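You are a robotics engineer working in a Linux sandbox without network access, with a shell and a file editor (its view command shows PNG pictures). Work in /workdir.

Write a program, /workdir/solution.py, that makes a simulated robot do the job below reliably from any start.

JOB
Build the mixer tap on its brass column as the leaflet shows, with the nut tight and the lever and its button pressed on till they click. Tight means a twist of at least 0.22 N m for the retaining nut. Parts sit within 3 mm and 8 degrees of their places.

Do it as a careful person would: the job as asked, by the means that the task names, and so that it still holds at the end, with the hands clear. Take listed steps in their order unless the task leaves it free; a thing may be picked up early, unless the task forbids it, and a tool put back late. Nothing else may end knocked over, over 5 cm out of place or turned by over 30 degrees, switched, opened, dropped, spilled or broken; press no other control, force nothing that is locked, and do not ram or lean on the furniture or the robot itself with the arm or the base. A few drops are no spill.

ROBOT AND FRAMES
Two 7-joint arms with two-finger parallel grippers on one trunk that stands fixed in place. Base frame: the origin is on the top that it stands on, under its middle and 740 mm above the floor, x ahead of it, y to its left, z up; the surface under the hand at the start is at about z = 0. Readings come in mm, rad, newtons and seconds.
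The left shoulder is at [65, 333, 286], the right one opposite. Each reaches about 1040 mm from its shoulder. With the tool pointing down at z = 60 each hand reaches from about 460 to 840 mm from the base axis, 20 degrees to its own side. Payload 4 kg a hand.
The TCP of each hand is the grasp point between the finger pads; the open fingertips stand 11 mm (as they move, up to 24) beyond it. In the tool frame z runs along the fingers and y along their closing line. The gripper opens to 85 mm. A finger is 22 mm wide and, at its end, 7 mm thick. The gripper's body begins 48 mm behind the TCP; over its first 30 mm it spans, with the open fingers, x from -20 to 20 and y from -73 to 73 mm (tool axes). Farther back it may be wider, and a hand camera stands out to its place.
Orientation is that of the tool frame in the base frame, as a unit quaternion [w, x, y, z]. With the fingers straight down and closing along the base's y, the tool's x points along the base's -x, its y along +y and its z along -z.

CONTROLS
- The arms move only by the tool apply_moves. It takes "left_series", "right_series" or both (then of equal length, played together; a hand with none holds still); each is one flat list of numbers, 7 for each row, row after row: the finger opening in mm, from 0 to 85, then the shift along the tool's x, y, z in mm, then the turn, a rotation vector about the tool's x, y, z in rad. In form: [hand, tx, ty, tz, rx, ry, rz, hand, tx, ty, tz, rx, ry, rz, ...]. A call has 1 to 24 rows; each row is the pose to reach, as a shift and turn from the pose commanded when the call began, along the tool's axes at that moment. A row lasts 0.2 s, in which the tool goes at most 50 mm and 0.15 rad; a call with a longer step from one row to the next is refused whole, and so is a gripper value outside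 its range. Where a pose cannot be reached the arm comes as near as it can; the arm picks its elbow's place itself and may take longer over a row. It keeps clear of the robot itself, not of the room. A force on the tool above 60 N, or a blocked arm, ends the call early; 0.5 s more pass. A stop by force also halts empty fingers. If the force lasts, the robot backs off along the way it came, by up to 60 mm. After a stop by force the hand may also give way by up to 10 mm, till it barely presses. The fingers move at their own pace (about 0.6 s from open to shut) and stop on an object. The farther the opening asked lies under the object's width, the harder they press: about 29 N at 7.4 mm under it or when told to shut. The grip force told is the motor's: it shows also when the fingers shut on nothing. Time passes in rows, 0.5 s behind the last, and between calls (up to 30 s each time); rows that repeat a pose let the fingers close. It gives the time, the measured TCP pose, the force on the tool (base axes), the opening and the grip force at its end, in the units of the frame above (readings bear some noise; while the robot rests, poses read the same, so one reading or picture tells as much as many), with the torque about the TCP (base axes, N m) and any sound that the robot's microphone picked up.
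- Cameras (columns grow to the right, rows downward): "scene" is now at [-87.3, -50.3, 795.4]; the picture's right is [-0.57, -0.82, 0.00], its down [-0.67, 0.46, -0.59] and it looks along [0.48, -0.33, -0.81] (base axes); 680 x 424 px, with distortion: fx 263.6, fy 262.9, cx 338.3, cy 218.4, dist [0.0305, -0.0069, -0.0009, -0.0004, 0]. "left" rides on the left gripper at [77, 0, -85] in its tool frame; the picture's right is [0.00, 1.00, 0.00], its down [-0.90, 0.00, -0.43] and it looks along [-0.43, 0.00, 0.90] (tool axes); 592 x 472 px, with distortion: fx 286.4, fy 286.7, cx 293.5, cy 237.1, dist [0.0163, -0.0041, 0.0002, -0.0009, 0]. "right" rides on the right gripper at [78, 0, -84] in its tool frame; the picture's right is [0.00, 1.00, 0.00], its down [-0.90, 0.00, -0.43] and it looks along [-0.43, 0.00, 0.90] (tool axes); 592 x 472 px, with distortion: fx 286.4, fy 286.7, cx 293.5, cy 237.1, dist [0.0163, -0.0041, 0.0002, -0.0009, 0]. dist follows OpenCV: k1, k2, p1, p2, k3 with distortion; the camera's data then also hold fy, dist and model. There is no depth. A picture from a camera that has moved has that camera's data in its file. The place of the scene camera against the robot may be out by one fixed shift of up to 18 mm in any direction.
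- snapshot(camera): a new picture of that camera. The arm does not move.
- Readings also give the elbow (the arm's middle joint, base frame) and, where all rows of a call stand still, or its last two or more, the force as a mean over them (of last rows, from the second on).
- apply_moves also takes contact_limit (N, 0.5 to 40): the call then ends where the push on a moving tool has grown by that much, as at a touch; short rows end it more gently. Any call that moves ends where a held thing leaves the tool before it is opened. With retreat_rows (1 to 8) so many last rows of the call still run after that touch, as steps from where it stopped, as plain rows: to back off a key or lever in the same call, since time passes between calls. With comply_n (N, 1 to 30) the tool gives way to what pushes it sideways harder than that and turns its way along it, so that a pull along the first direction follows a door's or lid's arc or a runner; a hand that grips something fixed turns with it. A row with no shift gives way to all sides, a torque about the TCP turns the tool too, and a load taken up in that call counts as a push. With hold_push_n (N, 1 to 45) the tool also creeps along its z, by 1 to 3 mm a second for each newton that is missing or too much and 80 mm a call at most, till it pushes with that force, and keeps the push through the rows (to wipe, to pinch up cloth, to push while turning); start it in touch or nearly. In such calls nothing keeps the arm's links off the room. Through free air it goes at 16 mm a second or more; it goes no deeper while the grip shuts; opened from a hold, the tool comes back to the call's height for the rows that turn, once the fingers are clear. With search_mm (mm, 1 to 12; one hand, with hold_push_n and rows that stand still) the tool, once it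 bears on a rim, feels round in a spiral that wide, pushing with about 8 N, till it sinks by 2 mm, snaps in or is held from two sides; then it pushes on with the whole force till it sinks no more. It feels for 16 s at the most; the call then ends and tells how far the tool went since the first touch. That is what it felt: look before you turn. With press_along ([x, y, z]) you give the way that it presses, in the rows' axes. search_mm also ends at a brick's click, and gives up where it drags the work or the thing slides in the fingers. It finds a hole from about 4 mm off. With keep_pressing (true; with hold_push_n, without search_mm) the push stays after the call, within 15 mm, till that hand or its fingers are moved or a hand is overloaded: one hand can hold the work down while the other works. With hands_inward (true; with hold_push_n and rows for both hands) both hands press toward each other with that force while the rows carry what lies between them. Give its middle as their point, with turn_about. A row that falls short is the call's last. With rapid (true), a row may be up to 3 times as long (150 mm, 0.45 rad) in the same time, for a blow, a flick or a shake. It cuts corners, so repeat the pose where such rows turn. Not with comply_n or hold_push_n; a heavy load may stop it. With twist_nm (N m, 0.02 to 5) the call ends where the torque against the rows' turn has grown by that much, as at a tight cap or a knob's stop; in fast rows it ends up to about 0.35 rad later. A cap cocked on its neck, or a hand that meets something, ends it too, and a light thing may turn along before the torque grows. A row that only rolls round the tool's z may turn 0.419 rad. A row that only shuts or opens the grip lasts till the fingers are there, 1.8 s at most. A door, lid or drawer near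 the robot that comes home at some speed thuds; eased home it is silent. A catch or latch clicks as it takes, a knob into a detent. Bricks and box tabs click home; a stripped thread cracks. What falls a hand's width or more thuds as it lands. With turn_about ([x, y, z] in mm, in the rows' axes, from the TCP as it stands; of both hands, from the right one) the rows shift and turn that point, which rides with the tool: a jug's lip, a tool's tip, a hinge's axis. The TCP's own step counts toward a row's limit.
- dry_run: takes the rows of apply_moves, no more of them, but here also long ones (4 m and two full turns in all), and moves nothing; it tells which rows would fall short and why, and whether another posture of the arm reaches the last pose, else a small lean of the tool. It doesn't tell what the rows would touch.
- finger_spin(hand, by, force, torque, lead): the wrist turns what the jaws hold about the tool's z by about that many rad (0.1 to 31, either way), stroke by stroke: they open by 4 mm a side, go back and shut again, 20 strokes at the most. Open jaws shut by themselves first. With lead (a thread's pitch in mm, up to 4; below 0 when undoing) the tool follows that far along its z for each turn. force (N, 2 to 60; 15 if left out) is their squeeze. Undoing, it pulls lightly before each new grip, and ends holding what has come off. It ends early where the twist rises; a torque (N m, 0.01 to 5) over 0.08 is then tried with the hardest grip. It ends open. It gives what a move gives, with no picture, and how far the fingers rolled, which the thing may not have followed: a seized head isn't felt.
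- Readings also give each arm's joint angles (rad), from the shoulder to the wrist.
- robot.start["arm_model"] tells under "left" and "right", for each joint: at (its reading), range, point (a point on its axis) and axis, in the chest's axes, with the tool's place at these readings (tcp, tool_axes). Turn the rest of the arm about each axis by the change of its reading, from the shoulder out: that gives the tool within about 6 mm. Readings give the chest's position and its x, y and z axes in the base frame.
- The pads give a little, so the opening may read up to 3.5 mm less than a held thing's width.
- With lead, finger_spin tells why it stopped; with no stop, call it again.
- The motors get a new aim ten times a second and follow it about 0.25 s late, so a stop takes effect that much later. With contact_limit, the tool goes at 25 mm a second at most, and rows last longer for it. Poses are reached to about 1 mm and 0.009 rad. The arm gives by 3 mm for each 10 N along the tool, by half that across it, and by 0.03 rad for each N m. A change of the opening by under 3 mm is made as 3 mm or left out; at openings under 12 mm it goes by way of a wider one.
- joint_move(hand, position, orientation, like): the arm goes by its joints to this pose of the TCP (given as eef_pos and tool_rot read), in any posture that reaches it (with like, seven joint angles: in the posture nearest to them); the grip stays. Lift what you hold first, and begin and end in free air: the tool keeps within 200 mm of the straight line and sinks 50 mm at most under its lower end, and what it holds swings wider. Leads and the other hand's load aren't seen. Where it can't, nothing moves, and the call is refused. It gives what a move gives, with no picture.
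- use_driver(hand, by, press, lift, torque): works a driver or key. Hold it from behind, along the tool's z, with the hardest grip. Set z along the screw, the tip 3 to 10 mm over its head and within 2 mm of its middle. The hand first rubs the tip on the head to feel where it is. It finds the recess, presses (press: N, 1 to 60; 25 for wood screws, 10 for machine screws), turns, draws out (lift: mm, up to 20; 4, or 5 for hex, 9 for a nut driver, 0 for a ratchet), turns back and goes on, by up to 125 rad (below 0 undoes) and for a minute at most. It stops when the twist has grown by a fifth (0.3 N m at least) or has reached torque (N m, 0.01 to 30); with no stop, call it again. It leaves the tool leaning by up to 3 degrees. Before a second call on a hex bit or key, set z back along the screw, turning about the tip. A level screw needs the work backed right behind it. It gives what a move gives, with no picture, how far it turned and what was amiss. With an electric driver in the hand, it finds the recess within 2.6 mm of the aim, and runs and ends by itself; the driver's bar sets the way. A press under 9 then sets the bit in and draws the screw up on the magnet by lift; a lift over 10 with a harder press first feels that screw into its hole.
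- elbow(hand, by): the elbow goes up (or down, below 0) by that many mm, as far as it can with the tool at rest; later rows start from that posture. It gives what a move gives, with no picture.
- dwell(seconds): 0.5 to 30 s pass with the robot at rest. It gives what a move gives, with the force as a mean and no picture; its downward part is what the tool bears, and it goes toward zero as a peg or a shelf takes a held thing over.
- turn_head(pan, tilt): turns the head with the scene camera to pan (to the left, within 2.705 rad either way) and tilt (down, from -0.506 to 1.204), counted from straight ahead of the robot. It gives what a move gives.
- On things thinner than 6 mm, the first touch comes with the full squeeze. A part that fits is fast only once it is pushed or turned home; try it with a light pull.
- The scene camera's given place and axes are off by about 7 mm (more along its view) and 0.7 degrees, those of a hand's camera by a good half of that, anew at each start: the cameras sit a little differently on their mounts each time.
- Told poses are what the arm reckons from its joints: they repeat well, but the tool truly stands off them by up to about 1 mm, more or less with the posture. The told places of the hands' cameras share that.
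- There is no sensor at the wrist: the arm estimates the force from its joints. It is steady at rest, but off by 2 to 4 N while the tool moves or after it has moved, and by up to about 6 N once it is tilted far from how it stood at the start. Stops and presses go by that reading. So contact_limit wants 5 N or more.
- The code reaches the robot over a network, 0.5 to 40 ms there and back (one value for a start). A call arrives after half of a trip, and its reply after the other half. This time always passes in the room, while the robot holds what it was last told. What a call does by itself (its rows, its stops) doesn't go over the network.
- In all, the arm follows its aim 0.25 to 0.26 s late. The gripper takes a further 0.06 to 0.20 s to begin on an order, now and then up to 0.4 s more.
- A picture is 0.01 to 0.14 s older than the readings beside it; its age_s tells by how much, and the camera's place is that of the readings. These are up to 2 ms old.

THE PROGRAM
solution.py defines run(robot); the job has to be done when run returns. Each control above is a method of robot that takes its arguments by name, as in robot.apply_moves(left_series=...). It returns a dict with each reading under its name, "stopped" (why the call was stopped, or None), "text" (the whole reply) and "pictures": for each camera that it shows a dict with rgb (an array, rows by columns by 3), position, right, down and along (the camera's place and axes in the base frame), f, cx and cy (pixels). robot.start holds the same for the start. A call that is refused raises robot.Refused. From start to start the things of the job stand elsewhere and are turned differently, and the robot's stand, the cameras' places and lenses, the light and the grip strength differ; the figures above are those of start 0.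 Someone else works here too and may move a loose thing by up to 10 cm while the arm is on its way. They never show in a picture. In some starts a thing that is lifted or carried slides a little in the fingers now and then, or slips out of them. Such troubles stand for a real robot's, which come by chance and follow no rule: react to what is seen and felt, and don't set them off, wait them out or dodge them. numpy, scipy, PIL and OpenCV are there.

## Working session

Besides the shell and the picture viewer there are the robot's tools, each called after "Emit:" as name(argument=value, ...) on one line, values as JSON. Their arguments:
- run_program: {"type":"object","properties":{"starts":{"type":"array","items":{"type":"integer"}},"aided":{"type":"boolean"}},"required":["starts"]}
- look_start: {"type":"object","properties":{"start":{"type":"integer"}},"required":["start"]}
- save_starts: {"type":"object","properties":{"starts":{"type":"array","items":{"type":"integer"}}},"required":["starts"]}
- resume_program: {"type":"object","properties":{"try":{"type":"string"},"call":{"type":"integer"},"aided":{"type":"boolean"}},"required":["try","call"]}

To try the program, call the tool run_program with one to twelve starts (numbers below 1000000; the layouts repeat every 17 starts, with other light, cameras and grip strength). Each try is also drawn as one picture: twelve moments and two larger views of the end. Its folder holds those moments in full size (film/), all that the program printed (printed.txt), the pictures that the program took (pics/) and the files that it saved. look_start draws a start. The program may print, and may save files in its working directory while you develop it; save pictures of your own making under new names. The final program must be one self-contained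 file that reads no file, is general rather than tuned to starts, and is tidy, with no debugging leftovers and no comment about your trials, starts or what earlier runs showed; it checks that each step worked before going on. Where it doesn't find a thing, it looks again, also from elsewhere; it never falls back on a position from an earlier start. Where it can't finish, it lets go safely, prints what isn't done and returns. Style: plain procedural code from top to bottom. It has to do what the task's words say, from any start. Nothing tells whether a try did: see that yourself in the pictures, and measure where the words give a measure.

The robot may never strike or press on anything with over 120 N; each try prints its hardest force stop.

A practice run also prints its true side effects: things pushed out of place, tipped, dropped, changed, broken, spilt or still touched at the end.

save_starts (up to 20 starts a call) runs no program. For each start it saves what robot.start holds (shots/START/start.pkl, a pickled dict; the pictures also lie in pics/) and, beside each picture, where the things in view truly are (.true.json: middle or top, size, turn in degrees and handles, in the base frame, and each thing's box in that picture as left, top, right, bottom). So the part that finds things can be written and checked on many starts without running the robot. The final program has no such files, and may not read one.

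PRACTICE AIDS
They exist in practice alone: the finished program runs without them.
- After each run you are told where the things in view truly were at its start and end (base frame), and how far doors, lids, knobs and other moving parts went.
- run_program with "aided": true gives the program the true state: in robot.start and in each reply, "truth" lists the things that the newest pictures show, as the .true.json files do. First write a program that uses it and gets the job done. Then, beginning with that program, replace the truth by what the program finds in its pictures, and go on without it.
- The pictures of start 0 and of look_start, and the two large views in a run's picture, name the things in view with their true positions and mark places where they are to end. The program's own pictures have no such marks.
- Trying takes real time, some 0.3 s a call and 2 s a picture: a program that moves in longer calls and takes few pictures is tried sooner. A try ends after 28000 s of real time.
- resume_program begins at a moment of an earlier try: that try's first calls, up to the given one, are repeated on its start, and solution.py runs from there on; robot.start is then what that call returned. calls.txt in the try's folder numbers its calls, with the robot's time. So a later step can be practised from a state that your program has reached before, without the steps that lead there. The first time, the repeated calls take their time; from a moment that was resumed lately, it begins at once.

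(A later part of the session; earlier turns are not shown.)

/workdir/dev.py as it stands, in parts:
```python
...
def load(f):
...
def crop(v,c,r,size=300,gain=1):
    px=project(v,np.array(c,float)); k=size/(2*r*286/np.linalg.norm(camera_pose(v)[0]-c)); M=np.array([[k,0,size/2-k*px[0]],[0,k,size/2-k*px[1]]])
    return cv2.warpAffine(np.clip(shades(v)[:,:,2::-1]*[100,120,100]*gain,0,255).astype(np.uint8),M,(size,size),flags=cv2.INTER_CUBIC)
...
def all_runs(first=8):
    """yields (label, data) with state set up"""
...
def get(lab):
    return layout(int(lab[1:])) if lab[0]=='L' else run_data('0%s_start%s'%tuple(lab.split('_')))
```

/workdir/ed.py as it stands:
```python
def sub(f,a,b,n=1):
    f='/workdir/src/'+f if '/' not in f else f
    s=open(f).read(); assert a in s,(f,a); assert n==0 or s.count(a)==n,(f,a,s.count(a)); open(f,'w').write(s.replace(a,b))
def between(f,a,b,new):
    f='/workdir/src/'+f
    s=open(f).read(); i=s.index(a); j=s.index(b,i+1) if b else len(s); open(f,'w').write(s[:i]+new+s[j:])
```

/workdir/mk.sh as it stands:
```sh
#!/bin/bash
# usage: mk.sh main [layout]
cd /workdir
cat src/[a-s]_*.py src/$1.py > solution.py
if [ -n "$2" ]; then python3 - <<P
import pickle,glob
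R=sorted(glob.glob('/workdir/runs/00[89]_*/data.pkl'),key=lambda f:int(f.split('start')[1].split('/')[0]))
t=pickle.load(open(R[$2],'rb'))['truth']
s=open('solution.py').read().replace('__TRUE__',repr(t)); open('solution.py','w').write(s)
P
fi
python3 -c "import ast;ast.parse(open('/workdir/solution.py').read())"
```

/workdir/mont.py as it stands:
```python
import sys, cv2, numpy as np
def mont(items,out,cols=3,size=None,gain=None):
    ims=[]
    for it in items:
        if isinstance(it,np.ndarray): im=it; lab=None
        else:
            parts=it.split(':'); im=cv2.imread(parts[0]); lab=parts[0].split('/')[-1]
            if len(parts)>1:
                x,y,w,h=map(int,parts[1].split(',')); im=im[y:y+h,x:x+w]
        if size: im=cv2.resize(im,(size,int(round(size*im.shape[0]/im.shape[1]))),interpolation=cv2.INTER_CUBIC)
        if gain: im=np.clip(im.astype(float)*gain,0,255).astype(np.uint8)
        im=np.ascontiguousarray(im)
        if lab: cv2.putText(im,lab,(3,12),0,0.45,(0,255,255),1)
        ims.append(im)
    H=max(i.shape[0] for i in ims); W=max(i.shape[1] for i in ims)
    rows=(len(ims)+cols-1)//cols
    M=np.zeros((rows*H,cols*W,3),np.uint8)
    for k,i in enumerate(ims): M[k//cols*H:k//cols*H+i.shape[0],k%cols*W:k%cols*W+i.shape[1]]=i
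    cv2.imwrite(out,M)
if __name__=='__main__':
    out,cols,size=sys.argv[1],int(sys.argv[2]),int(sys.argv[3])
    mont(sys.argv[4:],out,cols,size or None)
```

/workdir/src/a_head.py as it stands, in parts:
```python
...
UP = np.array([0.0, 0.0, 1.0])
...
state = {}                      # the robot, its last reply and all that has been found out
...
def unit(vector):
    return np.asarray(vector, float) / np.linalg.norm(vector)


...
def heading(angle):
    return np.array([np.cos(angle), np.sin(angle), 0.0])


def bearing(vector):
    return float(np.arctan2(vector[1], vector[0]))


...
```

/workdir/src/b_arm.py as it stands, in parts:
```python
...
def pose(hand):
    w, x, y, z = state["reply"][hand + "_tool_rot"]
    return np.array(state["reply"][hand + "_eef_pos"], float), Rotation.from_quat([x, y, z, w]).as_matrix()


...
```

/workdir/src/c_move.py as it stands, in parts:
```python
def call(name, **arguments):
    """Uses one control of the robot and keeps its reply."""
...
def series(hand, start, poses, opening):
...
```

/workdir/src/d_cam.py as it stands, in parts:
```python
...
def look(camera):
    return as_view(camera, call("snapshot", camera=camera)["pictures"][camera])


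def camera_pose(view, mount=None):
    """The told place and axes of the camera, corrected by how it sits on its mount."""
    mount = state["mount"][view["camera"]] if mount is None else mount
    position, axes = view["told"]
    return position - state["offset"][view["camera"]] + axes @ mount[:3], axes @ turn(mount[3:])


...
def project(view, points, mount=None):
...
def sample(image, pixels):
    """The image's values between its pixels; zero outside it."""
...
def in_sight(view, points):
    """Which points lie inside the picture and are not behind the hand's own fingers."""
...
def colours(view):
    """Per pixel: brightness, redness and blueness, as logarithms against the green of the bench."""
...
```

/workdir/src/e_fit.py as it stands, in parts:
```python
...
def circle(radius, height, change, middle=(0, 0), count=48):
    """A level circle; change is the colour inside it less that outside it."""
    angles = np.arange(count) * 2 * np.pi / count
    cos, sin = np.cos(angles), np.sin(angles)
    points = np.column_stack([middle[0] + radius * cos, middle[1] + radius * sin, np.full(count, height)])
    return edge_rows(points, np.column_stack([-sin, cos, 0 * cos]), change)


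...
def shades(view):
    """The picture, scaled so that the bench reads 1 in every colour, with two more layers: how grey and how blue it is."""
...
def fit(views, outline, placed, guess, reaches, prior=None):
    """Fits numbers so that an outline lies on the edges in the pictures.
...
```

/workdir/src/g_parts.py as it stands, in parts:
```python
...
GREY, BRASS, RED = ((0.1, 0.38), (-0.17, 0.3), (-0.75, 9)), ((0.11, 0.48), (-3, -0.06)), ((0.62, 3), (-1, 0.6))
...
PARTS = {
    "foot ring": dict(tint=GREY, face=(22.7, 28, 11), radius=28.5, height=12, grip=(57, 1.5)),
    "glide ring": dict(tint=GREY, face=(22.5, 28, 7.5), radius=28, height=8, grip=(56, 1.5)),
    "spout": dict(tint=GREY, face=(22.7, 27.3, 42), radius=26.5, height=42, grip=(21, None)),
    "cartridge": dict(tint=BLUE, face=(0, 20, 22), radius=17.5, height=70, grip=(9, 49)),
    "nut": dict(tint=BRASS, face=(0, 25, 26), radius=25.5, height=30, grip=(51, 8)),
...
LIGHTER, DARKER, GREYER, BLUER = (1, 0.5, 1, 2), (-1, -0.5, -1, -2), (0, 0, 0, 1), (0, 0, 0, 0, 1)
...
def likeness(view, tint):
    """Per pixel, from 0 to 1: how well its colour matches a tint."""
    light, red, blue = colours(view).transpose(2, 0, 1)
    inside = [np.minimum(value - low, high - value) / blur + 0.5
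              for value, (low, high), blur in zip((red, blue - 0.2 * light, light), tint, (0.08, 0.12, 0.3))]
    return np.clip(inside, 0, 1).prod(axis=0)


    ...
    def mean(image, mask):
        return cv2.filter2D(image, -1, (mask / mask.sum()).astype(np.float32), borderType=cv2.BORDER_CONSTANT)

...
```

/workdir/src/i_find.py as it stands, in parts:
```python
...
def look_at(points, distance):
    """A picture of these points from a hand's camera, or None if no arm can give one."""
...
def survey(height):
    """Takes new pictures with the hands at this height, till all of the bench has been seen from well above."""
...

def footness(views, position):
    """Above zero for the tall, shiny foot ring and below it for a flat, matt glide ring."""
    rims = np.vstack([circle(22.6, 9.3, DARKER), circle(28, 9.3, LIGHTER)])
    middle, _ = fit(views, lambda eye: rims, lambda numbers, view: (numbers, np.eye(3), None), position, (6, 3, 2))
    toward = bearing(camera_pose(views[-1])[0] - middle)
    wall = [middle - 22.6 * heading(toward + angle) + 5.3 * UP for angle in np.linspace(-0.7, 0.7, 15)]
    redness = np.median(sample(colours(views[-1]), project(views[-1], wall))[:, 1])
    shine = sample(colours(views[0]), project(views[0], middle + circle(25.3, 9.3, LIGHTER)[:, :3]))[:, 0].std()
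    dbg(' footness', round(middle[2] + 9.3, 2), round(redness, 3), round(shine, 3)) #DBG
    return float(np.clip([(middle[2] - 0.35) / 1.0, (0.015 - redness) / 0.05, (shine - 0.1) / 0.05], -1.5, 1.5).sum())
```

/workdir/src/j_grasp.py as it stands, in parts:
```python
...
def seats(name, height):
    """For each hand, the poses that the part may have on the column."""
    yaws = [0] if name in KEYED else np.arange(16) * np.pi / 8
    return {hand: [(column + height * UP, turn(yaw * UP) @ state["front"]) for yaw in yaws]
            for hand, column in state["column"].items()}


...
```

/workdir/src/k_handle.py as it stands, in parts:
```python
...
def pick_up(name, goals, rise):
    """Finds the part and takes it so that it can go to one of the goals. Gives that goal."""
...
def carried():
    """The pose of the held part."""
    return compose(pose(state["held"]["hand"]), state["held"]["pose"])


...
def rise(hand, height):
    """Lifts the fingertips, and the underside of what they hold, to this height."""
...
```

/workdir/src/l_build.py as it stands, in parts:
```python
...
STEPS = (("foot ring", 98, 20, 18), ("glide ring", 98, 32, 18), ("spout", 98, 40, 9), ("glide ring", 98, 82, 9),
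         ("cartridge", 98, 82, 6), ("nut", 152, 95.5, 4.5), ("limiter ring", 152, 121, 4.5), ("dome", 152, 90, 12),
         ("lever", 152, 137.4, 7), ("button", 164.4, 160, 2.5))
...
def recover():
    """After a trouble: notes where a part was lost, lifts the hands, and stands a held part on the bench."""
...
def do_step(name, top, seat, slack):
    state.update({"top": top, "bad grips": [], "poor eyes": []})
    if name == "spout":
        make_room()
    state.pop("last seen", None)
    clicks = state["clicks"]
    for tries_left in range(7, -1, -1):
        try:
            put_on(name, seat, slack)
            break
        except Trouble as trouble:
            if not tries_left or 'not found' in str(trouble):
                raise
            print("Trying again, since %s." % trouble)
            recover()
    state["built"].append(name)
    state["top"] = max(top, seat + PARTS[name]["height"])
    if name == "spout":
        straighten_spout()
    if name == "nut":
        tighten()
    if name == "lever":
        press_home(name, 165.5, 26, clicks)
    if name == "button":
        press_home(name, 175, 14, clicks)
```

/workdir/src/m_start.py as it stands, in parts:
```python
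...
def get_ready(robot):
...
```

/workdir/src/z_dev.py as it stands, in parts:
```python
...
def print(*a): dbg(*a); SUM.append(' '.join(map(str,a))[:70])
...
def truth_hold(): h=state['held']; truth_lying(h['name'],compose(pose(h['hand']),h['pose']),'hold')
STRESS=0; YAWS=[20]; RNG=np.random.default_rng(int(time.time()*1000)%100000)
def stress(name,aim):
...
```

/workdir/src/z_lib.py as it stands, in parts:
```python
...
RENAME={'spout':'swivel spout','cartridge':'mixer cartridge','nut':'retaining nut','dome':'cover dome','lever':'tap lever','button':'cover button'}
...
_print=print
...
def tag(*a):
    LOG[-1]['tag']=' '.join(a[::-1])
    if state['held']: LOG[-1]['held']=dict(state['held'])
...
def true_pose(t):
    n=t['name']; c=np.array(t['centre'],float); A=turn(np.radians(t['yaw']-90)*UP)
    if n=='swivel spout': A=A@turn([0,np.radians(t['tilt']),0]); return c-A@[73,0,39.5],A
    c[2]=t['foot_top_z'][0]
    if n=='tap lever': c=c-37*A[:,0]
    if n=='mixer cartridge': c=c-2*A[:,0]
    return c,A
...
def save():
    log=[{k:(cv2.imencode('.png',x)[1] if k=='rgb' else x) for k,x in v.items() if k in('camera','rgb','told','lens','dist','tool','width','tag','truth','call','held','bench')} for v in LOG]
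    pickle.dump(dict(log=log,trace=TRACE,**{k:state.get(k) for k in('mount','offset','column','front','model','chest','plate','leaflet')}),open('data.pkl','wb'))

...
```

```bash
cd /workdir; cat > lg.sh <<'EOF'
#!/bin/bash
# lg.sh RUN : short log of all starts of a run
for f in /workdir/runs/$1*/log.txt; do echo "#### $f"; grep -vE "T hold|T lying|hover|shut|footness|STOP.*it sank|^plate|^cal |HEARD.*snap|touch|pressed|untwist|lowered (True|False) -?[01]\.| spin None|feel " $f | awk '/^ inspect/ && !/\[\]/ {next} /^ plan/ {if ($4+0<9) next} {print}' | cut -c1-140 | sed 's/the twist at the wrist rose to the torque asked for/T/; s/stopped in row . (.* hand): //' | awk '/^==/{h=$0; next} {if(h){print h; h=""} print}'; done
EOF
chmod +x lg.sh; ./lg.sh 035; for s in 221 238 255 212 218 211; do sed -n '/== cartridge/,/== nut/p' runs/035_start$s/log.txt | grep -A12 "stress yaw" | cut -c1-100; done
```

```text
#### /workdir/runs/035_start211/log.txt
== foot ring call 112 t 171.1 q3 1.546
Trying again, since that ring is not the foot ring.
Trying again, since that ring is not the foot ring.
== spout call 179 t 279.1 q3 0.346
 room [(0.99, 'glide ring', array([206.,  66.,   0.])), (0.98, 'glide ring', array([206.,  66.,   0.]))]
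 room []
  hub [-0.3 -1. ] [ 1.9 -1.2] 0.5
  hub [-0.2 -1. ] [-0.6  0.4] 0.48
  hub [-0.2  1. ] [ 0.6 -0.4] 0.45
  hub [0.5 1.4] [-2.   0.1] 0.43
  lag -0.5
 spout yaw 0.4 0.8 [-89.0]
== cartridge call 313 t 518.7 q3 0.796
 stress yaw 20
 lowered True 6.1
 felt 5.6
== nut call 336 t 570.3 q3 0.459
 lowered True 11.6
  SLID 358 apply_moves [-1.3  0.4 -1.3] tilt 3 z [95.0, 129.0] w 50.8
 felt 0.3
 spin T 4.765 4 2.2 
 spin T 0.0 2 2.0 
== lever call 421 t 866.1 q3 0.351
 lowered True 12.0
 felt 0.0
== button call 449 t 914.3 q3 0.606
 spout yaw 0.4 0.88 [-89.0]
DONE
calls 487 pics 80 q3 1.058 t 975.2 real 978 cpu 70 MB 285
#### /workdir/runs/035_start212/log.txt
== foot ring call 70 t 100.4 q3 1.754
Trying again, since that ring is not the foot ring.
Trying again, since that ring is not the foot ring.
== spout call 123 t 185.0 q3 0.705
 room [(0.79, 'lever', array([ 224., -393.,   -0.])), (0.77, 'lever', array([ 226., -394.,   -0.]))]
  SLID 143 apply_moves [-2.9  1.8 -2.9] tilt 8 z [-1.0, 49.0] w 41.2
 room []
  hub [ 0.  -6.8] [4.2 2.2] 0.53
  hub [ 0.7 -1.1] [ 0.  -1.4] 0.5
  SLID 202 apply_moves [-1.7 -0.2 -0.6] tilt 3 z [111.0, 200.0] w 20.8
  hub [-0.5  0.6] [0.4 0.8] 0.49
  lag 1.0
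 lowered True 39.8
 felt -4.7
 spout yaw -1.4 0.9 [-91.0]
 spout yaw 0.2 0.78 [-90.0]
== cartridge call 250 t 415.9 q3 0.698
  SLID 265 apply_moves [-0.1 -2.   0.5] tilt 0 z [115.0, 185.0] w 9.2
 stress yaw 20
 lowered True 6.5
 felt 5.9
== nut call 273 t 467.9 q3 0.808
 lowered True 11.6
 felt 1.5
 spin T 2.478 4 -3.6 
 spin T 0.017 2 -3.6 
== lever call 351 t 737.4 q3 0.693
  SLID 367 apply_moves [-0.7  1.7  0.1] tilt 0 z [161.0, 195.0] w 42.0
 lowered True 11.9
 felt -0.1
== button call 379 t 790.6 q3 0.691
 spout yaw 0.4 0.68 [-89.0]
DONE
calls 415 pics 74 q3 0.691 t 844.3 real 855 cpu 63 MB 263
#### /workdir/runs/035_start218/log.txt
== foot ring call 70 t 100.7 q3 1.274
Trying again, since that ring is not the foot ring.
Trying again, since that ring is not the foot ring.
== spout call 129 t 196.1 q3 0.49
 room [(1.0, 'limiter ring', array([ 235., -524.,    0.])), (0.98, 'limiter ring', array([ 235., -524.,   -0.]))]
 room []
  hub [1.3 2.7] [-4.6  0.8] 0.39
  hub [-0.6  0.4] [ 0.1 -0.6] 0.66
  hub [0.5 4.3] [-5.1 -0.1] 0.4
  lag -0.8
 lowered True 40.6
 felt 31.2
 felt 2.6
 felt -2.0
 spout yaw -0.9 0.53 [-90.0]
== cartridge call 238 t 402.7 q3 0.487
 stress yaw 20
 lowered True 6.6
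 felt 6.2
  SLID 264 apply_moves [-1.2 -0.7 -1.3] tilt 2 z [82.0, 153.0] w 8.8
== nut call 267 t 462.6 q3 0.487
 spin T 6.667 4 -4.4 
 spin T 0.017 2 -4.9 
== button call 371 t 724.4 q3 0.864
 spout yaw -1.3 0.57 [-91.0]
 spout yaw -0.0 0.5 [-90.0]
DONE
calls 416 pics 73 q3 0.869 t 793.8 real 732 cpu 61 MB 273
#### /workdir/runs/035_start221/log.txt
== foot ring call 65 t 96.5 q3 1.85
Trying again, since that ring is not the foot ring.
Trying again, since that ring is not the foot ring.
Trying again, since that ring is not the foot ring.
 inspect foot ring [ 291. -755.   -0.] []
 inspect foot ring [ 326. -610.   -0.] []
Trying again, since that ring is not the foot ring.
Trying again, since that ring is not the foot ring.
  SLID 156 apply_moves [-1.9 -0.9  0. ] tilt 0 z [73.0, 85.0] w 58.0
== spout call 182 t 267.3 q3 0.379
 room [(0.76, 'lever', array([ 284., -344.,   -0.])), (0.69, 'lever', array([ 284., -345.,   -0.]))]
 plan right True 10.7 tilt 0.2 [-1. -1. 30.]
  SLID 199 apply_moves [-0.9  1.4  0.9] tilt 0 z [70.0, 104.0] w 41.6
 room []
 plan right False 19.3 tilt 0.36 [56.  9. 37.]
  SLID 264 apply_moves [-1.8 -0.3 -0.4] tilt 29 z [29.0, 169.0] w 20.3
  hub [0.1 0.6] [-0.8 -0.1] 0.46
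  hub [0.4 5.5] [-6.4 -0. ] 0.41
  lag -1.1
 spout yaw 0.7 0.7 [-90.0]
== cartridge call 323 t 526.9 q3 0.763
 stress yaw 20
  SLID 338 apply_moves [0.6 1.7 0.1] tilt 1 z [88.0, 159.0] w 8.7
 lowered True 6.2
 felt 5.3
== nut call 342 t 573.1 q3 0.421
 lowered True 11.2
 felt 1.0
 spin T 2.269 4 -1.8 
 spin T 0.0 2 -1.8 
== lever call 420 t 840.2 q3 0.681
 lowered True 11.8
 felt -0.0
== button call 450 t 896.6 q3 0.583
 lowered True 2.9
 felt -0.8
 spout yaw 0.8 0.68 [-90.0]
DONE
calls 480 pics 87 q3 0.93 t 942.2 real 944 cpu 67 MB 310
#### /workdir/runs/035_start238/log.txt
== spout call 106 t 162.7 q3 0.714
 room [(0.72, 'lever', array([ 282., -341.,   -0.])), (0.67, 'lever', array([ 282., -342.,    0.]))]
 plan right True 11.3 tilt 0.2 [ 1. -1. 30.]
 room []
 plan right False 20.0 tilt 0.4 [56.  9. 37.]
  hub [0.7 0.4] [-2.  -2.1] 0.59
  hub [-0.   0.4] [-0.6 -0.1] 0.58
  hub [0.7 5.9] [-6.3  0.7] 0.33
  lag -0.5
 spout yaw -0.4 0.72 [-90.0]
== cartridge call 238 t 389.7 q3 0.686
 stress yaw 20
 lowered True 6.5
 felt 3.1
  SLID 257 apply_moves [-1.5 -1.2 -0.6] tilt 6 z [84.0, 158.0] w 9.1
 felt 2.7
== nut call 260 t 456.9 q3 0.686
 lowered True 10.7
 felt 0.9
 spin T 5.411 5 -1.6 
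 spin T 0.017 2 -1.5 
== lever call 337 t 739.5 q3 0.695
Trying again, since the fingers did not close on the lever as they should.
 inspect lever [ 239. -566.    0.] []
 inspect lever [ 239. -566.    0.] []
 inspect lever [ 429. -207.    0.] []
 inspect lever [ 512. -510.   -0.] []
 inspect lever [ 274. -218.   -0.] []
 inspect lever [ 176. -194.    0.] []
== button call 427 t 885.0 q3 1.063
 spout yaw -0.8 0.7 [-90.0]
DONE
calls 461 pics 84 q3 0.731 t 933.7 real 943 cpu 69 MB 298
#### /workdir/runs/035_start255/log.txt
== foot ring call 65 t 97.1 q3 1.752
Trying again, since that ring is not the foot ring.
Trying again, since that ring is not the foot ring.
 inspect foot ring [ 288. -754.    0.] []
== spout call 130 t 196.2 q3 0.593
 room [(0.77, 'lever', array([ 282., -344.,    0.])), (0.75, 'lever', array([ 284., -343.,    0.]))]
 plan right True 10.9 tilt 0.2 [ 1. -1. 30.]
 room []
 plan right False 19.2 tilt 0.35 [56.  9. 37.]
  STOP 220 apply_moves the held thing left the tool; the commanded pose is now the measured one
  HEARD 220 thud
  SLID 220 apply_moves [ 13.8 -56.3 110.4] tilt 13 z [-34.0, 90.0] w 0.0
Trying again, since the right arm was stopped on its way: the held thing left the tool; the commanded pose is
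  hub [-0.1  0.2] [-1.7 -1.7] 0.57
  hub [-0.1  0.4] [-0.  -0.2] 0.64
  hub [0.4 2.9] [-3.5 -0.3] 0.32
  lag -0.7
 spout yaw -0.2 0.68 [-90.0]
== cartridge call 279 t 451.6 q3 0.588
 stress yaw 20
 lowered True 6.4
  SLID 296 apply_moves [ 1.5 -0.2 -1.3] tilt 3 z [86.0, 159.0] w 9.1
 felt 5.1
== nut call 299 t 499.6 q3 0.586
  SLID 316 apply_moves [1.3 0.6 5.1] tilt 1 z [155.0, 186.0] w 50.4
 lowered True 17.2
 felt 7.0
 felt 6.9
 lowered True 17.5
 felt 6.8
 felt 7.2
Trying again, since the nut does not go on.
  SLID 331 apply_moves [ 0.1 -0.   8.2] tilt 2 z [60.0, 92.0] w 50.4
  SLID 353 apply_moves [-0.6 -0.   4.5] tilt 0 z [121.0, 152.0] w 50.4
 lowered True 15.2
 felt 6.3
 felt 6.3
 lowered True 14.1
 felt 6.1
 felt 5.4
Trying again, since the nut does not go on.
  SLID 370 apply_moves [-1.7  0.2  8.7] tilt 3 z [59.0, 92.0] w 50.4
 lowered True 11.4
 felt 1.2
 spin T 5.411 5 -1.7 
 spin T 0.017 2 -1.9 
== button call 479 t 1011.5 q3 0.859
 spout yaw 0.1 0.78 [-89.0]
DONE
calls 513 pics 83 q3 0.714 t 1062.7 real 1113 cpu 73 MB 290
 stress yaw 20
  T hold [ 0.1  0.  -0. ] tilt 0 0 yaw 0
  SLID 338 apply_moves [0.6 1.7 0.1] tilt 1 z [88.0, 159.0] w 8.7
 lowered True 6.2
  feel [ 0.4  3.3 -1. ] None
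 felt 5.3
  T hold [0.  1.4 1.3] tilt 1 4 yaw -0
== nut call 342 t 573.1 q3 0.421
 stress yaw 20
  T hold [-0.5 -0.6  0. ] tilt 0 1 yaw -0
 lowered True 6.5
  feel [ 3.6  1.  -3.4] None
 felt 3.1
  T hold [0.7 0.3 0.1] tilt 0 6 yaw -1
  SLID 257 apply_moves [-1.5 -1.2 -0.6] tilt 6 z [84.0, 158.0] w 9.1
  feel [ 0.2 -0.7 -0.4] None
 felt 2.7
  T hold [ 0.9 -0.3  0.7] tilt 0 6 yaw 0
== nut call 260 t 456.9 q3 0.686
 stress yaw 20
  T hold [ 0.1  0.1 -0.5] tilt 0 0 yaw -0
 lowered True 6.4
  SLID 296 apply_moves [ 1.5 -0.2 -1.3] tilt 3 z [86.0, 159.0] w 9.1
  feel [ 3.1  2.9 -1.4] None
 felt 5.1
  T hold [-1.1  0.1  1.1] tilt 2 3 yaw 0
== nut call 299 t 499.6 q3 0.586
 stress yaw 20
  T hold [0.3 0.5 0.2] tilt 0 0 yaw -0
 lowered True 6.5
  feel [ 0.9  2.6 -0.6] None
 felt 5.9
  T hold [0.6 1.6 0.9] tilt 0 2 yaw 0
== nut call 273 t 467.9 q3 0.808
 stress yaw 20
  T hold [-0.8  0.1 -0.2] tilt 0 0 yaw -1
 lowered True 6.6
  feel [ 1.2 -2.4 -0.4] None
 felt 6.2
  T hold [ 0.7 -0.9  0.2] tilt 0 2 yaw -0
  T hold [-0.7 -1.2  0.9] tilt 0 3 yaw -0
  SLID 264 apply_moves [-1.2 -0.7 -1.3] tilt 2 z [82.0, 153.0] w 8.8
 lowered True -0.0
== nut call 267 t 462.6 q3 0.487
 stress yaw 20
  T hold [ 0.9 -1.  -0.5] tilt 0 0 yaw 0
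 lowered True 6.1
  feel [ 1.4  0.8 -0.5] None
 felt 5.6
  T hold [0.1 0.1 0.6] tilt 1 2 yaw 0
== nut call 336 t 570.3 q3 0.459
```

```bash
cd /workdir; sed -n '/== foot/,/== glide/p' runs/035_start221/log.txt | grep -E "inspect|footness|plan"; cat t_ring.py | head -40; cat > t_foot.py <<'EOF'
exec(open('dev.py').read())
out=[]
L=[]
def dbg(*a): L.append(a)
for lab,d in all_runs(23):
    log=d['log']
    for i,v in enumerate(log):
        if v['tag'] in('foot ring hover','glide ring hover') and v.get('truth'):
            u=[w for w in log[:i] if 'ring inspect' in w['tag']][-1]
            tcp,A=v['tool']; aim=tcp+A[:,2]*(75+19)
            ts=[t for t in v['truth'] if t['name'] in('foot ring','glide ring') and t['foot_top_z'][0]<5]
            if not ts: continue
            t=min(ts,key=lambda t:np.linalg.norm(t['centre']-aim))
            if np.linalg.norm((t['centre']-aim)[:2])>12: continue
            p=np.array(t['centre'],float)*[1,1,0]
            f=footness([u,v],p); z,red,shine=L[-1][1:]
            out.append((lab,i,t['name'],f,z,red,shine,np.arccos(-A[2,2]),crop(u,p+8*UP,40,160),crop(v,p+8*UP,40,160),u,v,p,dict(state['mount']),dict(state['offset'])))
pickle.dump([o[:10] for o in out],open('v/foot.pkl','wb'))
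for n in('foot ring','glide ring'):
    o=sorted([e for e in out if e[2]==n],key=lambda e:e[3]*(1 if n=='foot ring' else -1)); print(n,len(o))
    for e in o[:8]: print('  ',e[0],e[1],np.round(e[3:8],3))
    print('  pct',np.percentile([e[4:7] for e in o],[0,5,50,95,100],axis=0).T.round(3))
F=sorted([e for e in out if e[2]=='foot ring'],key=lambda e:e[3])[:10]; G=sorted([e for e in out if e[2]!='foot ring'],key=lambda e:-e[3])[:10]
mont([np.vstack(e[8:10]) for e in F+G],'v/a.png',10,160)
EOF
export OMP_NUM_THREADS=1; python3 t_foot.py
```

```text
 inspect foot ring [ 158. -403.    0.] ['0.47 [ 159. -401.]']
 plan right True 6.2 tilt 0.6 [ 2. -6. 24.]
 footness 6.65 0.09 0.131
 inspect foot ring [ 254. -444.    0.] ['0.49 [ 254. -442.]']
 plan right True 2.5 tilt 0.2 [-0. -1. 23.]
 footness 6.09 0.095 0.094
 inspect foot ring [ 283. -114.    0.] ['0.42 [ 283. -115.]']
 plan right True 2.7 tilt 0.3 [-1.  1. 23.]
 footness 9.98 -0.022 0.014
 inspect foot ring [ 291. -755.   -0.] []
 inspect foot ring [ 326. -610.   -0.] []
 inspect foot ring [ 255. -445.    0.] ['0.64 [ 159. -401.]', '0.52 [ 254. -442.]']
 plan right True 2.9 tilt 0.2 [-0. -1. 23.]
 footness 6.31 0.103 0.068
 inspect foot ring [ 156. -405.    0.] ['0.53 [ 159. -401.]']
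 plan right True 4.4 tilt 0.5 [ 3. -2. 24.]
 footness 6.41 0.132 0.127
 inspect foot ring [ 283. -114.    0.] ['0.45 [ 283. -114.]']
 plan right True 3.5 tilt 0.2 [-1.  0. 23.]
 footness 10.15 -0.071 0.037
exec(open('dev.py').read())
for name in ('foot ring','glide ring'):
    G=[]
    for i in range(17):
        d=layout(i)
        vs=[v for v in d['log'] if v['tag']==name]
        for k in range(0,len(vs)-1,2):
            views=vs[k:k+2]
            p,A=true_pose(seen_truth(d,views[1],name))
            if np.linalg.norm(p-true_pose(seen_truth(d,views[0],name))[0])>3: continue
            x,met=fit(views,lambda e:np.vstack([circle(22.6,9.3,DARKER),circle(28,9.3,LIGHTER)]),lambda x,v:(x,np.eye(3),None),p,(6,3,2))
            v=views[1]; e=camera_pose(v)[0]-x; a=bearing(e)+np.linspace(-0.7,0.7,15); H=np.array([heading(t) for t in a])
            C=colours(v); top=9.3+x[2]; b=x*[1,1,0]
            inner=np.median(sample(C,project(v,b-H*22.6+UP*(top-4))),0); outer=np.median(sample(C,project(v,b+H*28.2+UP*(top-5))),0)
            t=sample(C,project(views[0],x+circle(25.3,9.3)[:,:3]))[:,0]; t=sample(colours(views[0]),project(views[0],x+circle(25.3,9.3)[:,:3]))[:,0]
            G.append([top,inner[1],outer[1],inner[1]+inner[2],t.std(),np.degrees(np.arctan2(np.hypot(*e[:2]),e[2]))])
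    G=np.array(G); print(name); 
    for j in range(5): print('  ',np.sort(G[:,j]).round(2))
foot ring 39
   35_221 23 [-0.43  9.98 -0.02  0.01  0.3 ]
   35_255 24 [ 0.1  10.61 -0.02  0.02  0.3 ]
   34_204 23 [ 0.42 10.71 -0.02  0.03  0.3 ]
   35_221 40 [ 0.73 10.14 -0.07  0.04  0.2 ]
   23_7 27 [ 0.76 11.36 -0.02  0.01  0.2 ]
   25_102 23 [ 0.76 10.97 -0.03  0.03  0.3 ]
   34_207 25 [ 1.36 11.26 -0.05  0.01  0.01]
   35_212 25 [ 1.47 11.12 -0.24  0.    0.  ]
  pct [[ 9.51  9.97 10.84 11.61 12.15]
 [-0.24 -0.19 -0.07 -0.02 -0.01]
 [ 0.    0.01  0.26  0.55  0.64]]
glide ring 118
   35_212 21 [-0.35  8.96 -0.01  0.1   0.  ]
   25_108 30 [-0.45 10.51  0.17  0.11  0.  ]
   35_212 28 [-0.53  8.29 -0.03  0.1   0.  ]
   25_107 32 [-0.88 10.24  0.19  0.1   0.  ]
   35_212 23 [-0.91  6.19 -0.08  0.06  0.3 ]
   23_12 25 [-0.98  9.1   0.11  0.15  0.  ]
   34_207 28 [-1.07  9.46  0.06  0.1   0.01]
   29_116 21 [-1.16 10.11  0.12  0.09  0.2 ]
  pct [[ 5.65  6.17  7.77  9.75 10.51]
 [-0.08  0.01  0.13  0.19  0.2 ]
 [ 0.01  0.03  0.08  0.13  0.17]]
```

View /workdir/v/a.png

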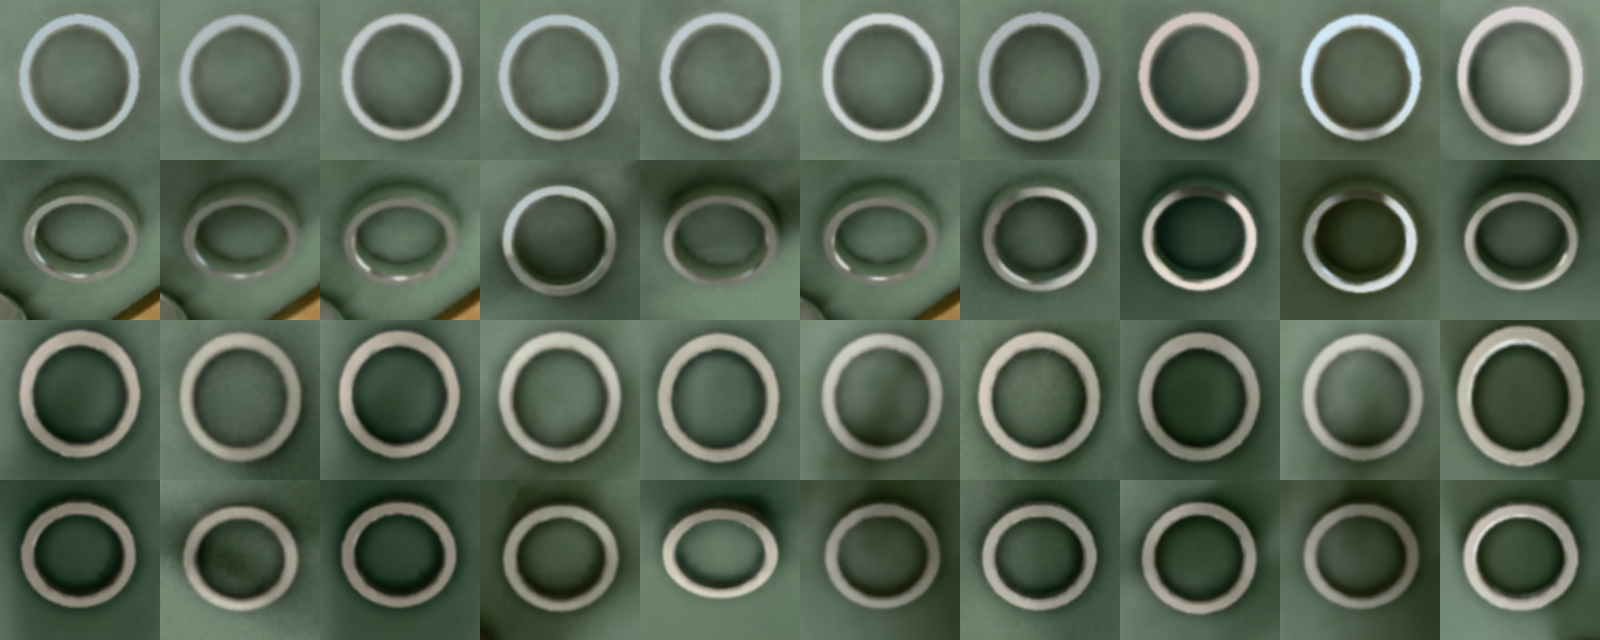

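```bash
cd /workdir; cat > t_foot2.py <<'EOF'
exec(open('dev.py').read())
out=[]
L=[]
def dbg(*a): L.append(a)
def band(view,middle,z):
    ang=np.arange(48)*np.pi/24; H=np.array([heading(a) for a in ang]); R=np.arange(17,34,0.25)
    pts=middle*[1,1,0]+z*UP+H[:,None]*R[None,:,None]
    prof=sample(shades(view),project(view,pts))[...,:4]@unit(LIGHTER)
    g=np.gradient(prof,axis=1); ok=in_sight(view,pts).all(1)
    w=(R[g.argmin(1)]-R[g.argmax(1)])[ok]
    lk=sample(likeness(view,GREY),project(view,pts)).sum(1)[ok]*0.25
    return np.median(w),w.mean(),np.median(lk)
def band2(view,position):
    r=[]
    for rad,ch in((22.6,DARKER),(28,LIGHTER)):
        rows=circle(rad,9.3,ch)
        m,_=fit([view],lambda e:rows,lambda n,v:(n,np.eye(3),None),position,(4,3,2))
        e=camera_pose(view)[0][2]; r.append(rad*(e-9.3)/(e-9.3-m[2]))
    return r[1]-r[0]
for lab,d in all_runs(23):
    log=d['log']
    for i,v in enumerate(log):
        if v['tag'] in('foot ring hover','glide ring hover') and v.get('truth'):
            u=[w for w in log[:i] if 'ring inspect' in w['tag']][-1]
            tcp,A=v['tool']; aim=tcp+A[:,2]*(75+19)
            ts=[t for t in v['truth'] if t['name'] in('foot ring','glide ring') and t['foot_top_z'][0]<5]
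            if not ts: continue
            t=min(ts,key=lambda t:np.linalg.norm(t['centre']-aim))
            if np.linalg.norm((t['centre']-aim)[:2])>12: continue
            p=np.array(t['centre'],float)*[1,1,0]
            f=footness([u,v],p); z,red,shine=L[-1][1:]
            ring=p+circle(25.3,z,LIGHTER,count=96)[:,:3]
            def rough(w):
                b=sample(colours(w),project(w,ring))[:,0][in_sight(w,ring)]; return np.abs(b-np.roll(b,4)).mean()
            e=camera_pose(v)[0]-p; wall=[p+28.3*heading(bearing(e)+a)+4.5*UP for a in np.linspace(-0.7,0.7,15)]
            c=np.median(sample(colours(v),project(v,wall)),0)
            out.append((lab,i,t['name'],f,z,red,shine,*band(u,p,z),*band(v,p,z),band2(u,p),band2(v,p),rough(u),rough(v),*c))
pickle.dump(out,open('v/foot2.pkl','wb'))
N='f z red shine wU_med wU_mean lkU wV_med wV_mean lkV b2U b2V roughU roughV wallL wallR wallB'.split()
for k,n in enumerate(N):
    print(n.ljust(8),*[np.percentile([e[3+k] for e in out if e[2]==m],[0,5,50,95,100]).round(2) for m in('foot ring','glide ring')])
EOF
export OMP_NUM_THREADS=1; python3 t_foot2.py
```

```text
f        [-0.44  0.39  3.67  4.5   4.5 ] [-4.44 -4.28 -2.89 -1.06 -0.35]
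z        [ 9.51  9.97 10.84 11.61 12.15] [ 5.65  6.18  7.77  9.75 10.51]
red      [-0.24 -0.19 -0.07 -0.02 -0.01] [-0.08  0.01  0.13  0.19  0.2 ]
shine    [0.   0.01 0.26 0.55 0.63] [0.01 0.03 0.08 0.13 0.17]
wU_med   [4.25 4.36 4.75 5.78 6.  ] [6.   6.11 6.25 6.75 7.  ]
wU_mean  [4.14 4.28 4.81 5.6  5.79] [5.9  6.14 6.34 6.78 7.04]
lkU      [ 4.71  5.57  6.46 10.66 11.91] [6.19 6.63 7.27 8.46 9.65]
wV_med   [4.25 4.38 5.12 5.75 5.88] [5.75 6.25 6.5  7.02 7.75]
wV_mean  [4.49 4.63 5.   5.59 5.69] [5.88 6.19 6.58 7.28 8.01]
lkV      [4.43 4.72 5.53 6.18 6.65] [ 4.82  6.49  7.3   9.29 11.  ]
b2U      [4.54 4.59 5.   5.75 6.02] [5.89 6.02 6.28 6.72 6.83]
b2V      [4.45 4.77 5.25 5.77 5.93] [5.82 6.11 6.41 6.86 7.23]
roughU   [0.   0.01 0.08 0.14 0.19] [0.01 0.01 0.02 0.05 0.05]
roughV   [0.02 0.03 0.06 0.13 0.14] [0.01 0.01 0.03 0.05 0.07]
wallL    [-1.22 -1.08 -0.65 -0.31 -0.21] [-1.14 -1.   -0.49  0.31  0.62]
wallR    [-0.24 -0.2  -0.07 -0.01  0.03] [-0.    0.05  0.15  0.19  0.21]
wallB    [-0.67 -0.56 -0.27 -0.07 -0.01] [-0.51 -0.32 -0.04  0.15  0.23]
```

```bash
cd /workdir; cat > /tmp/l.py <<'EOF'
import pickle,numpy as np
np.set_printoptions(precision=2,suppress=True,linewidth=200)
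o=pickle.load(open('/workdir/v/foot2.pkl','rb'))
N='f z red shine wU_med wU_mean lkU wV_med wV_mean lkV b2U b2V roughU roughV wallL wallR wallB'.split()
X={n:np.array([e[3+k] for e in o]) for k,n in enumerate(N)}; y=np.array([e[2]=='foot ring' for e in o])
def rep(n,s):
    a,b=s[y],s[~y]; print(n.ljust(34),'foot',np.sort(a)[:4],'glide',np.sort(b)[-4:],'d %.1f'%((a.mean()-b.mean())/(a.std()+b.std())))
w=(X['wU_mean']+X['wV_mean'])/2
rep('w',(5.85-w)/0.3)
c=lambda x:np.clip(x,-2,2)
rep('w+z',c((5.85-w)/0.25)+c((X['z']-9.7)/1))
rep('w+z+wall',c((5.85-w)/0.25)+c((X['z']-9.7)/1)+c((0.02-(X['red']+X['wallR'])/2)/0.05))
rep('wU+wV+z+wall',c((5.85-X['wU_mean'])/0.3)+c((5.8-X['wV_mean'])/0.3)+c((X['z']-9.7)/1)+c((0.015-(X['red']+X['wallR'])/2)/0.05))
rep('wU+wV+z+wallR',c((5.85-X['wU_mean'])/0.3)+c((5.8-X['wV_mean'])/0.3)+c((X['z']-9.7)/1)+c((0.03-X['wallR'])/0.05))
rep('wU+wV+z+red',c((5.85-X['wU_mean'])/0.3)+c((5.8-X['wV_mean'])/0.3)+c((X['z']-9.7)/1)+c((0.01-X['red'])/0.05))
rep('lin',(5.85-w)/0.15+(X['z']-9.7)+(0.03-X['wallR'])/0.06)
EOF
python3 /tmp/l.py
```

```text
w                                  foot [0.36 0.9  0.94 1.03] glide [-1.09 -0.78 -0.38 -0.14] d 2.6
w+z                                foot [0.87 1.68 1.81 2.18] glide [-1.46 -1.34 -1.32 -1.19] d 4.3
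w+z+wall                           foot [2.87 3.22 3.37 3.68] glide [-2.95 -2.91 -2.9  -2.88] d 6.1
wU+wV+z+wall                       foot [2.95 4.16 4.34 4.59] glide [-4.59 -4.26 -4.09 -3.6 ] d 6.4
wU+wV+z+wallR                      foot [2.3  4.34 4.38 4.39] glide [-3.9  -3.68 -3.6  -3.31] d 5.7
wU+wV+z+red                        foot [2.99 4.14 4.34 4.43] glide [-3.8  -3.71 -3.6  -3.37] d 6.0
lin                                foot [2.25 4.34 4.79 5.02] glide [-3.86 -3.73 -3.31 -3.25] d 3.6
```

```bash
cd /workdir; cat > /tmp/e3.py <<'EOF'
exec(open('/workdir/ed.py').read())
between('i_find.py','def footness',None,'''def band_width(view, middle):
    """How wide the light band of a ring looks, whose top face has its middle here."""
    radii = np.arange(17, 34, 0.25)
    spokes = middle + np.array([np.outer(radii, heading(angle)) for angle in np.arange(48) * np.pi / 24])
    slope = np.gradient(sample(shades(view), project(view, spokes))[..., :4] @ unit(LIGHTER), axis=1)
    widths = radii[slope.argmin(axis=1)] - radii[slope.argmax(axis=1)]
    return np.where(in_sight(view, spokes).all(axis=1), widths, 5.8).mean()


def footness(views, position):
    """Above zero for the foot ring, which is tall and narrow and mirrors the bench, and below it for a matt glide ring."""
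    rims = np.vstack([circle(22.6, 0, DARKER), circle(28, 0, LIGHTER)])
    middle, _ = fit(views, lambda eye: rims, lambda numbers, view: (numbers, np.eye(3), None), position + 9.3 * UP, (6, 3, 2))
    toward = bearing(camera_pose(views[-1])[0] - middle)
    wall = [middle - 22.6 * heading(toward + angle) - 4 * UP for angle in np.linspace(-0.7, 0.7, 15)]
    redness = np.median(sample(colours(views[-1]), project(views[-1], wall))[:, 1])
    signs = [middle[2] - 9.7, (0.01 - redness) / 0.05] + [(5.82 - band_width(view, middle)) / 0.3 for view in views]
    dbg(' footness', np.round(signs, 1), round(np.clip(signs, -2, 2).sum(), 1)) #DBG
    return float(np.clip(signs, -2, 2).sum())
''')
sub('l_build.py','("cartridge", 98, 82, 6), ("nut", 152, 95.5, 4.5)','("cartridge", 98, 82, 8), ("nut", 152, 95.5, 9)')
sub('l_build.py','range(7, -1, -1)','range(9, -1, -1)')
sub('z_dev.py','YAWS=[20]','YAWS=[]')
EOF
python3 /tmp/e3.py; sed -i 's/f=footness(\[u,v\],p); z,red,shine=L\[-1\]\[1:\]/f=footness([u,v],p); z,red,shine=L[-1][1][:3]/' t_foot.py; export OMP_NUM_THREADS=1; python3 t_foot.py; sed -n '/== lever/,/== button/p' runs/035_start238/log.txt | cut -c1-120
```

```text
foot ring 39
   29_118 29 [3.1 0.4 2.8 0.1 0. ]
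   25_110 29 [4.1 1.4 1.1 0.8 0. ]
   29_115 21 [4.28 1.4  1.4  0.5  0.4 ]
   30_138 31 [4.57 0.5  2.5  1.4  0.2 ]
   34_215 28 [4.83 1.1  1.8  1.2  0.01]
   35_221 23 [4.92 0.3  0.6  4.4  0.3 ]
   34_213 21 [5.38 0.6  1.4  3.8  0.41]
   35_255 24 [5.45 0.9  0.5  3.6  0.3 ]
  pct [[-0.2   0.29  1.1   1.92  2.4 ]
 [ 0.4   0.59  1.5   4.06  4.9 ]
 [ 0.1   0.77  3.4   5.11  5.7 ]]
glide ring 118
   35_212 21 [-3.19 -0.7   0.3  -1.3   0.  ]
   35_212 28 [-3.69 -1.4   0.8  -1.4   0.  ]
   35_218 21 [-3.7 -1.2 -2.8 -0.3  0.2]
   35_212 23 [-3.81 -3.5   1.7  -1.5   0.3 ]
   35_218 28 [-4.15 -1.2  -3.   -0.4   0.3 ]
   30_144 26 [-4.6  -0.9  -0.6  -1.6   0.01]
   34_209 25 [-4.76 -0.8  -0.6  -1.8   0.  ]
   29_116 21 [-4.76  0.4  -2.2  -1.6   0.2 ]
  pct [[-4.   -3.52 -1.9   0.01  0.8 ]
 [-3.9  -3.6  -2.3  -0.04  1.7 ]
 [-4.1  -3.23 -1.8  -1.1  -0.3 ]]
== lever call 337 t 739.5 q3 0.695
 inspect lever [ 240. -565.   -0.] ['0.82 [ 239. -566.]']
 plan right True 0.9 tilt 0.0 [ 0.  0. 28.]
 hover [-0.4  0.1  0. ] 0.71
  T lying [-0.9 -0.   0. ] tilt 0 0 yaw 1
 shut 0.0
Trying again, since the fingers did not close on the lever as they should.
 inspect lever [ 239. -566.    0.] []
 inspect lever [ 239. -566.    0.] []
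 inspect lever [ 429. -207.    0.] []
 inspect lever [ 512. -510.   -0.] []
 inspect lever [ 274. -218.   -0.] []
 inspect lever [ 176. -194.    0.] []
 inspect lever [ 316. -589.   -0.] ['0.73 [ 317. -591.]']
 plan right True 0.5 tilt 0.0 [ 0. -0. 28.]
 hover [-1.2 -0.3  0. ] 0.68
  T lying [ 0.1 -0.6  0. ] tilt 0 0 yaw 0
 shut 41.9
  T hold [-0.9 -0.7  0. ] tilt 0 0 yaw 1
  T hold [ 0.2 -0.2  0.3] tilt 0 0 yaw -0
 lowered True 0.2
 touch -0.2 0
  HEARD 426 snap
 pressed -1.6 1
== button call 427 t 885.0 q3 1.063
```

```bash
cd /workdir; cat src/z_lib.py > src/y3.py; cat >> src/y3.py <<'EOF'

def run(robot):
    np.set_printoptions(precision=2,suppress=True)
    try:
        get_ready(robot); state['poor eyes']=[]; state['bad grips']=[]
        for name in ('button','cartridge','nut','dome','limiter ring','lever','glide ring','spout'):
            for rep in range(3 if name in('button','cartridge') else 1):
                try:
                    goal=pick_up(name,seats(name,100),60); hand=state['held']['hand']
                    rise(hand,RNG.uniform(103,125)); tool=pose(hand); d=unit((state['plate']+state['front']@[200,0,0]-tool[0])*[1,1,0]); k=int(RNG.integers(1,3))
                    poses=[(tool[0]+d*30*i,tool[1]) for i in range(1,k+5)]
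                    s=series(hand,tool,poses,0); rows=s[hand+'_series']
                    for i in range(k,len(poses)): rows[7*i]=PARTS[name]['grip'][0]+20
                    state['opening'][hand]=rows[-7]; c0=carried()[0]; state['held']=None
                    call('apply_moves',**s); r=call('dwell',seconds=1.5); v=look(hand); tag('dropped',name)
                    t=min([t for t in v['truth'] if t['name']==RENAME.get(name,name)],key=lambda t:np.linalg.norm(t['centre']-c0),default=None)
                    dbg('DROP',name,k,t and (np.round(t['centre']-c0*[1,1,0]),t['tilt'],t['foot_top_z']))
                    state['doubts']=[]
                    if t is None or t['tilt']>30:
                        if t:
                            state['poor eyes']=[]
                            for j in range(2):
                                w=look_at(np.array([t['centre']])+[[30,0,20],[-30,0,20],[0,30,20],[0,-30,20]],210); tag('toppled',name); state['poor eyes'].append(camera_pose(w)[0])
                        state.pop('last seen',None); break
                    state['last seen']=true_pose(t)
                except Trouble as e:
                    dbg('TROUBLE',name,e); recover()
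            state.pop('last seen',None)
        survey(320)
    except Exception:
        import traceback; _print('CRASH',traceback.format_exc()[-900:])
    finally: save()
EOF
./mk.sh y3
```

```text
(no output)
```

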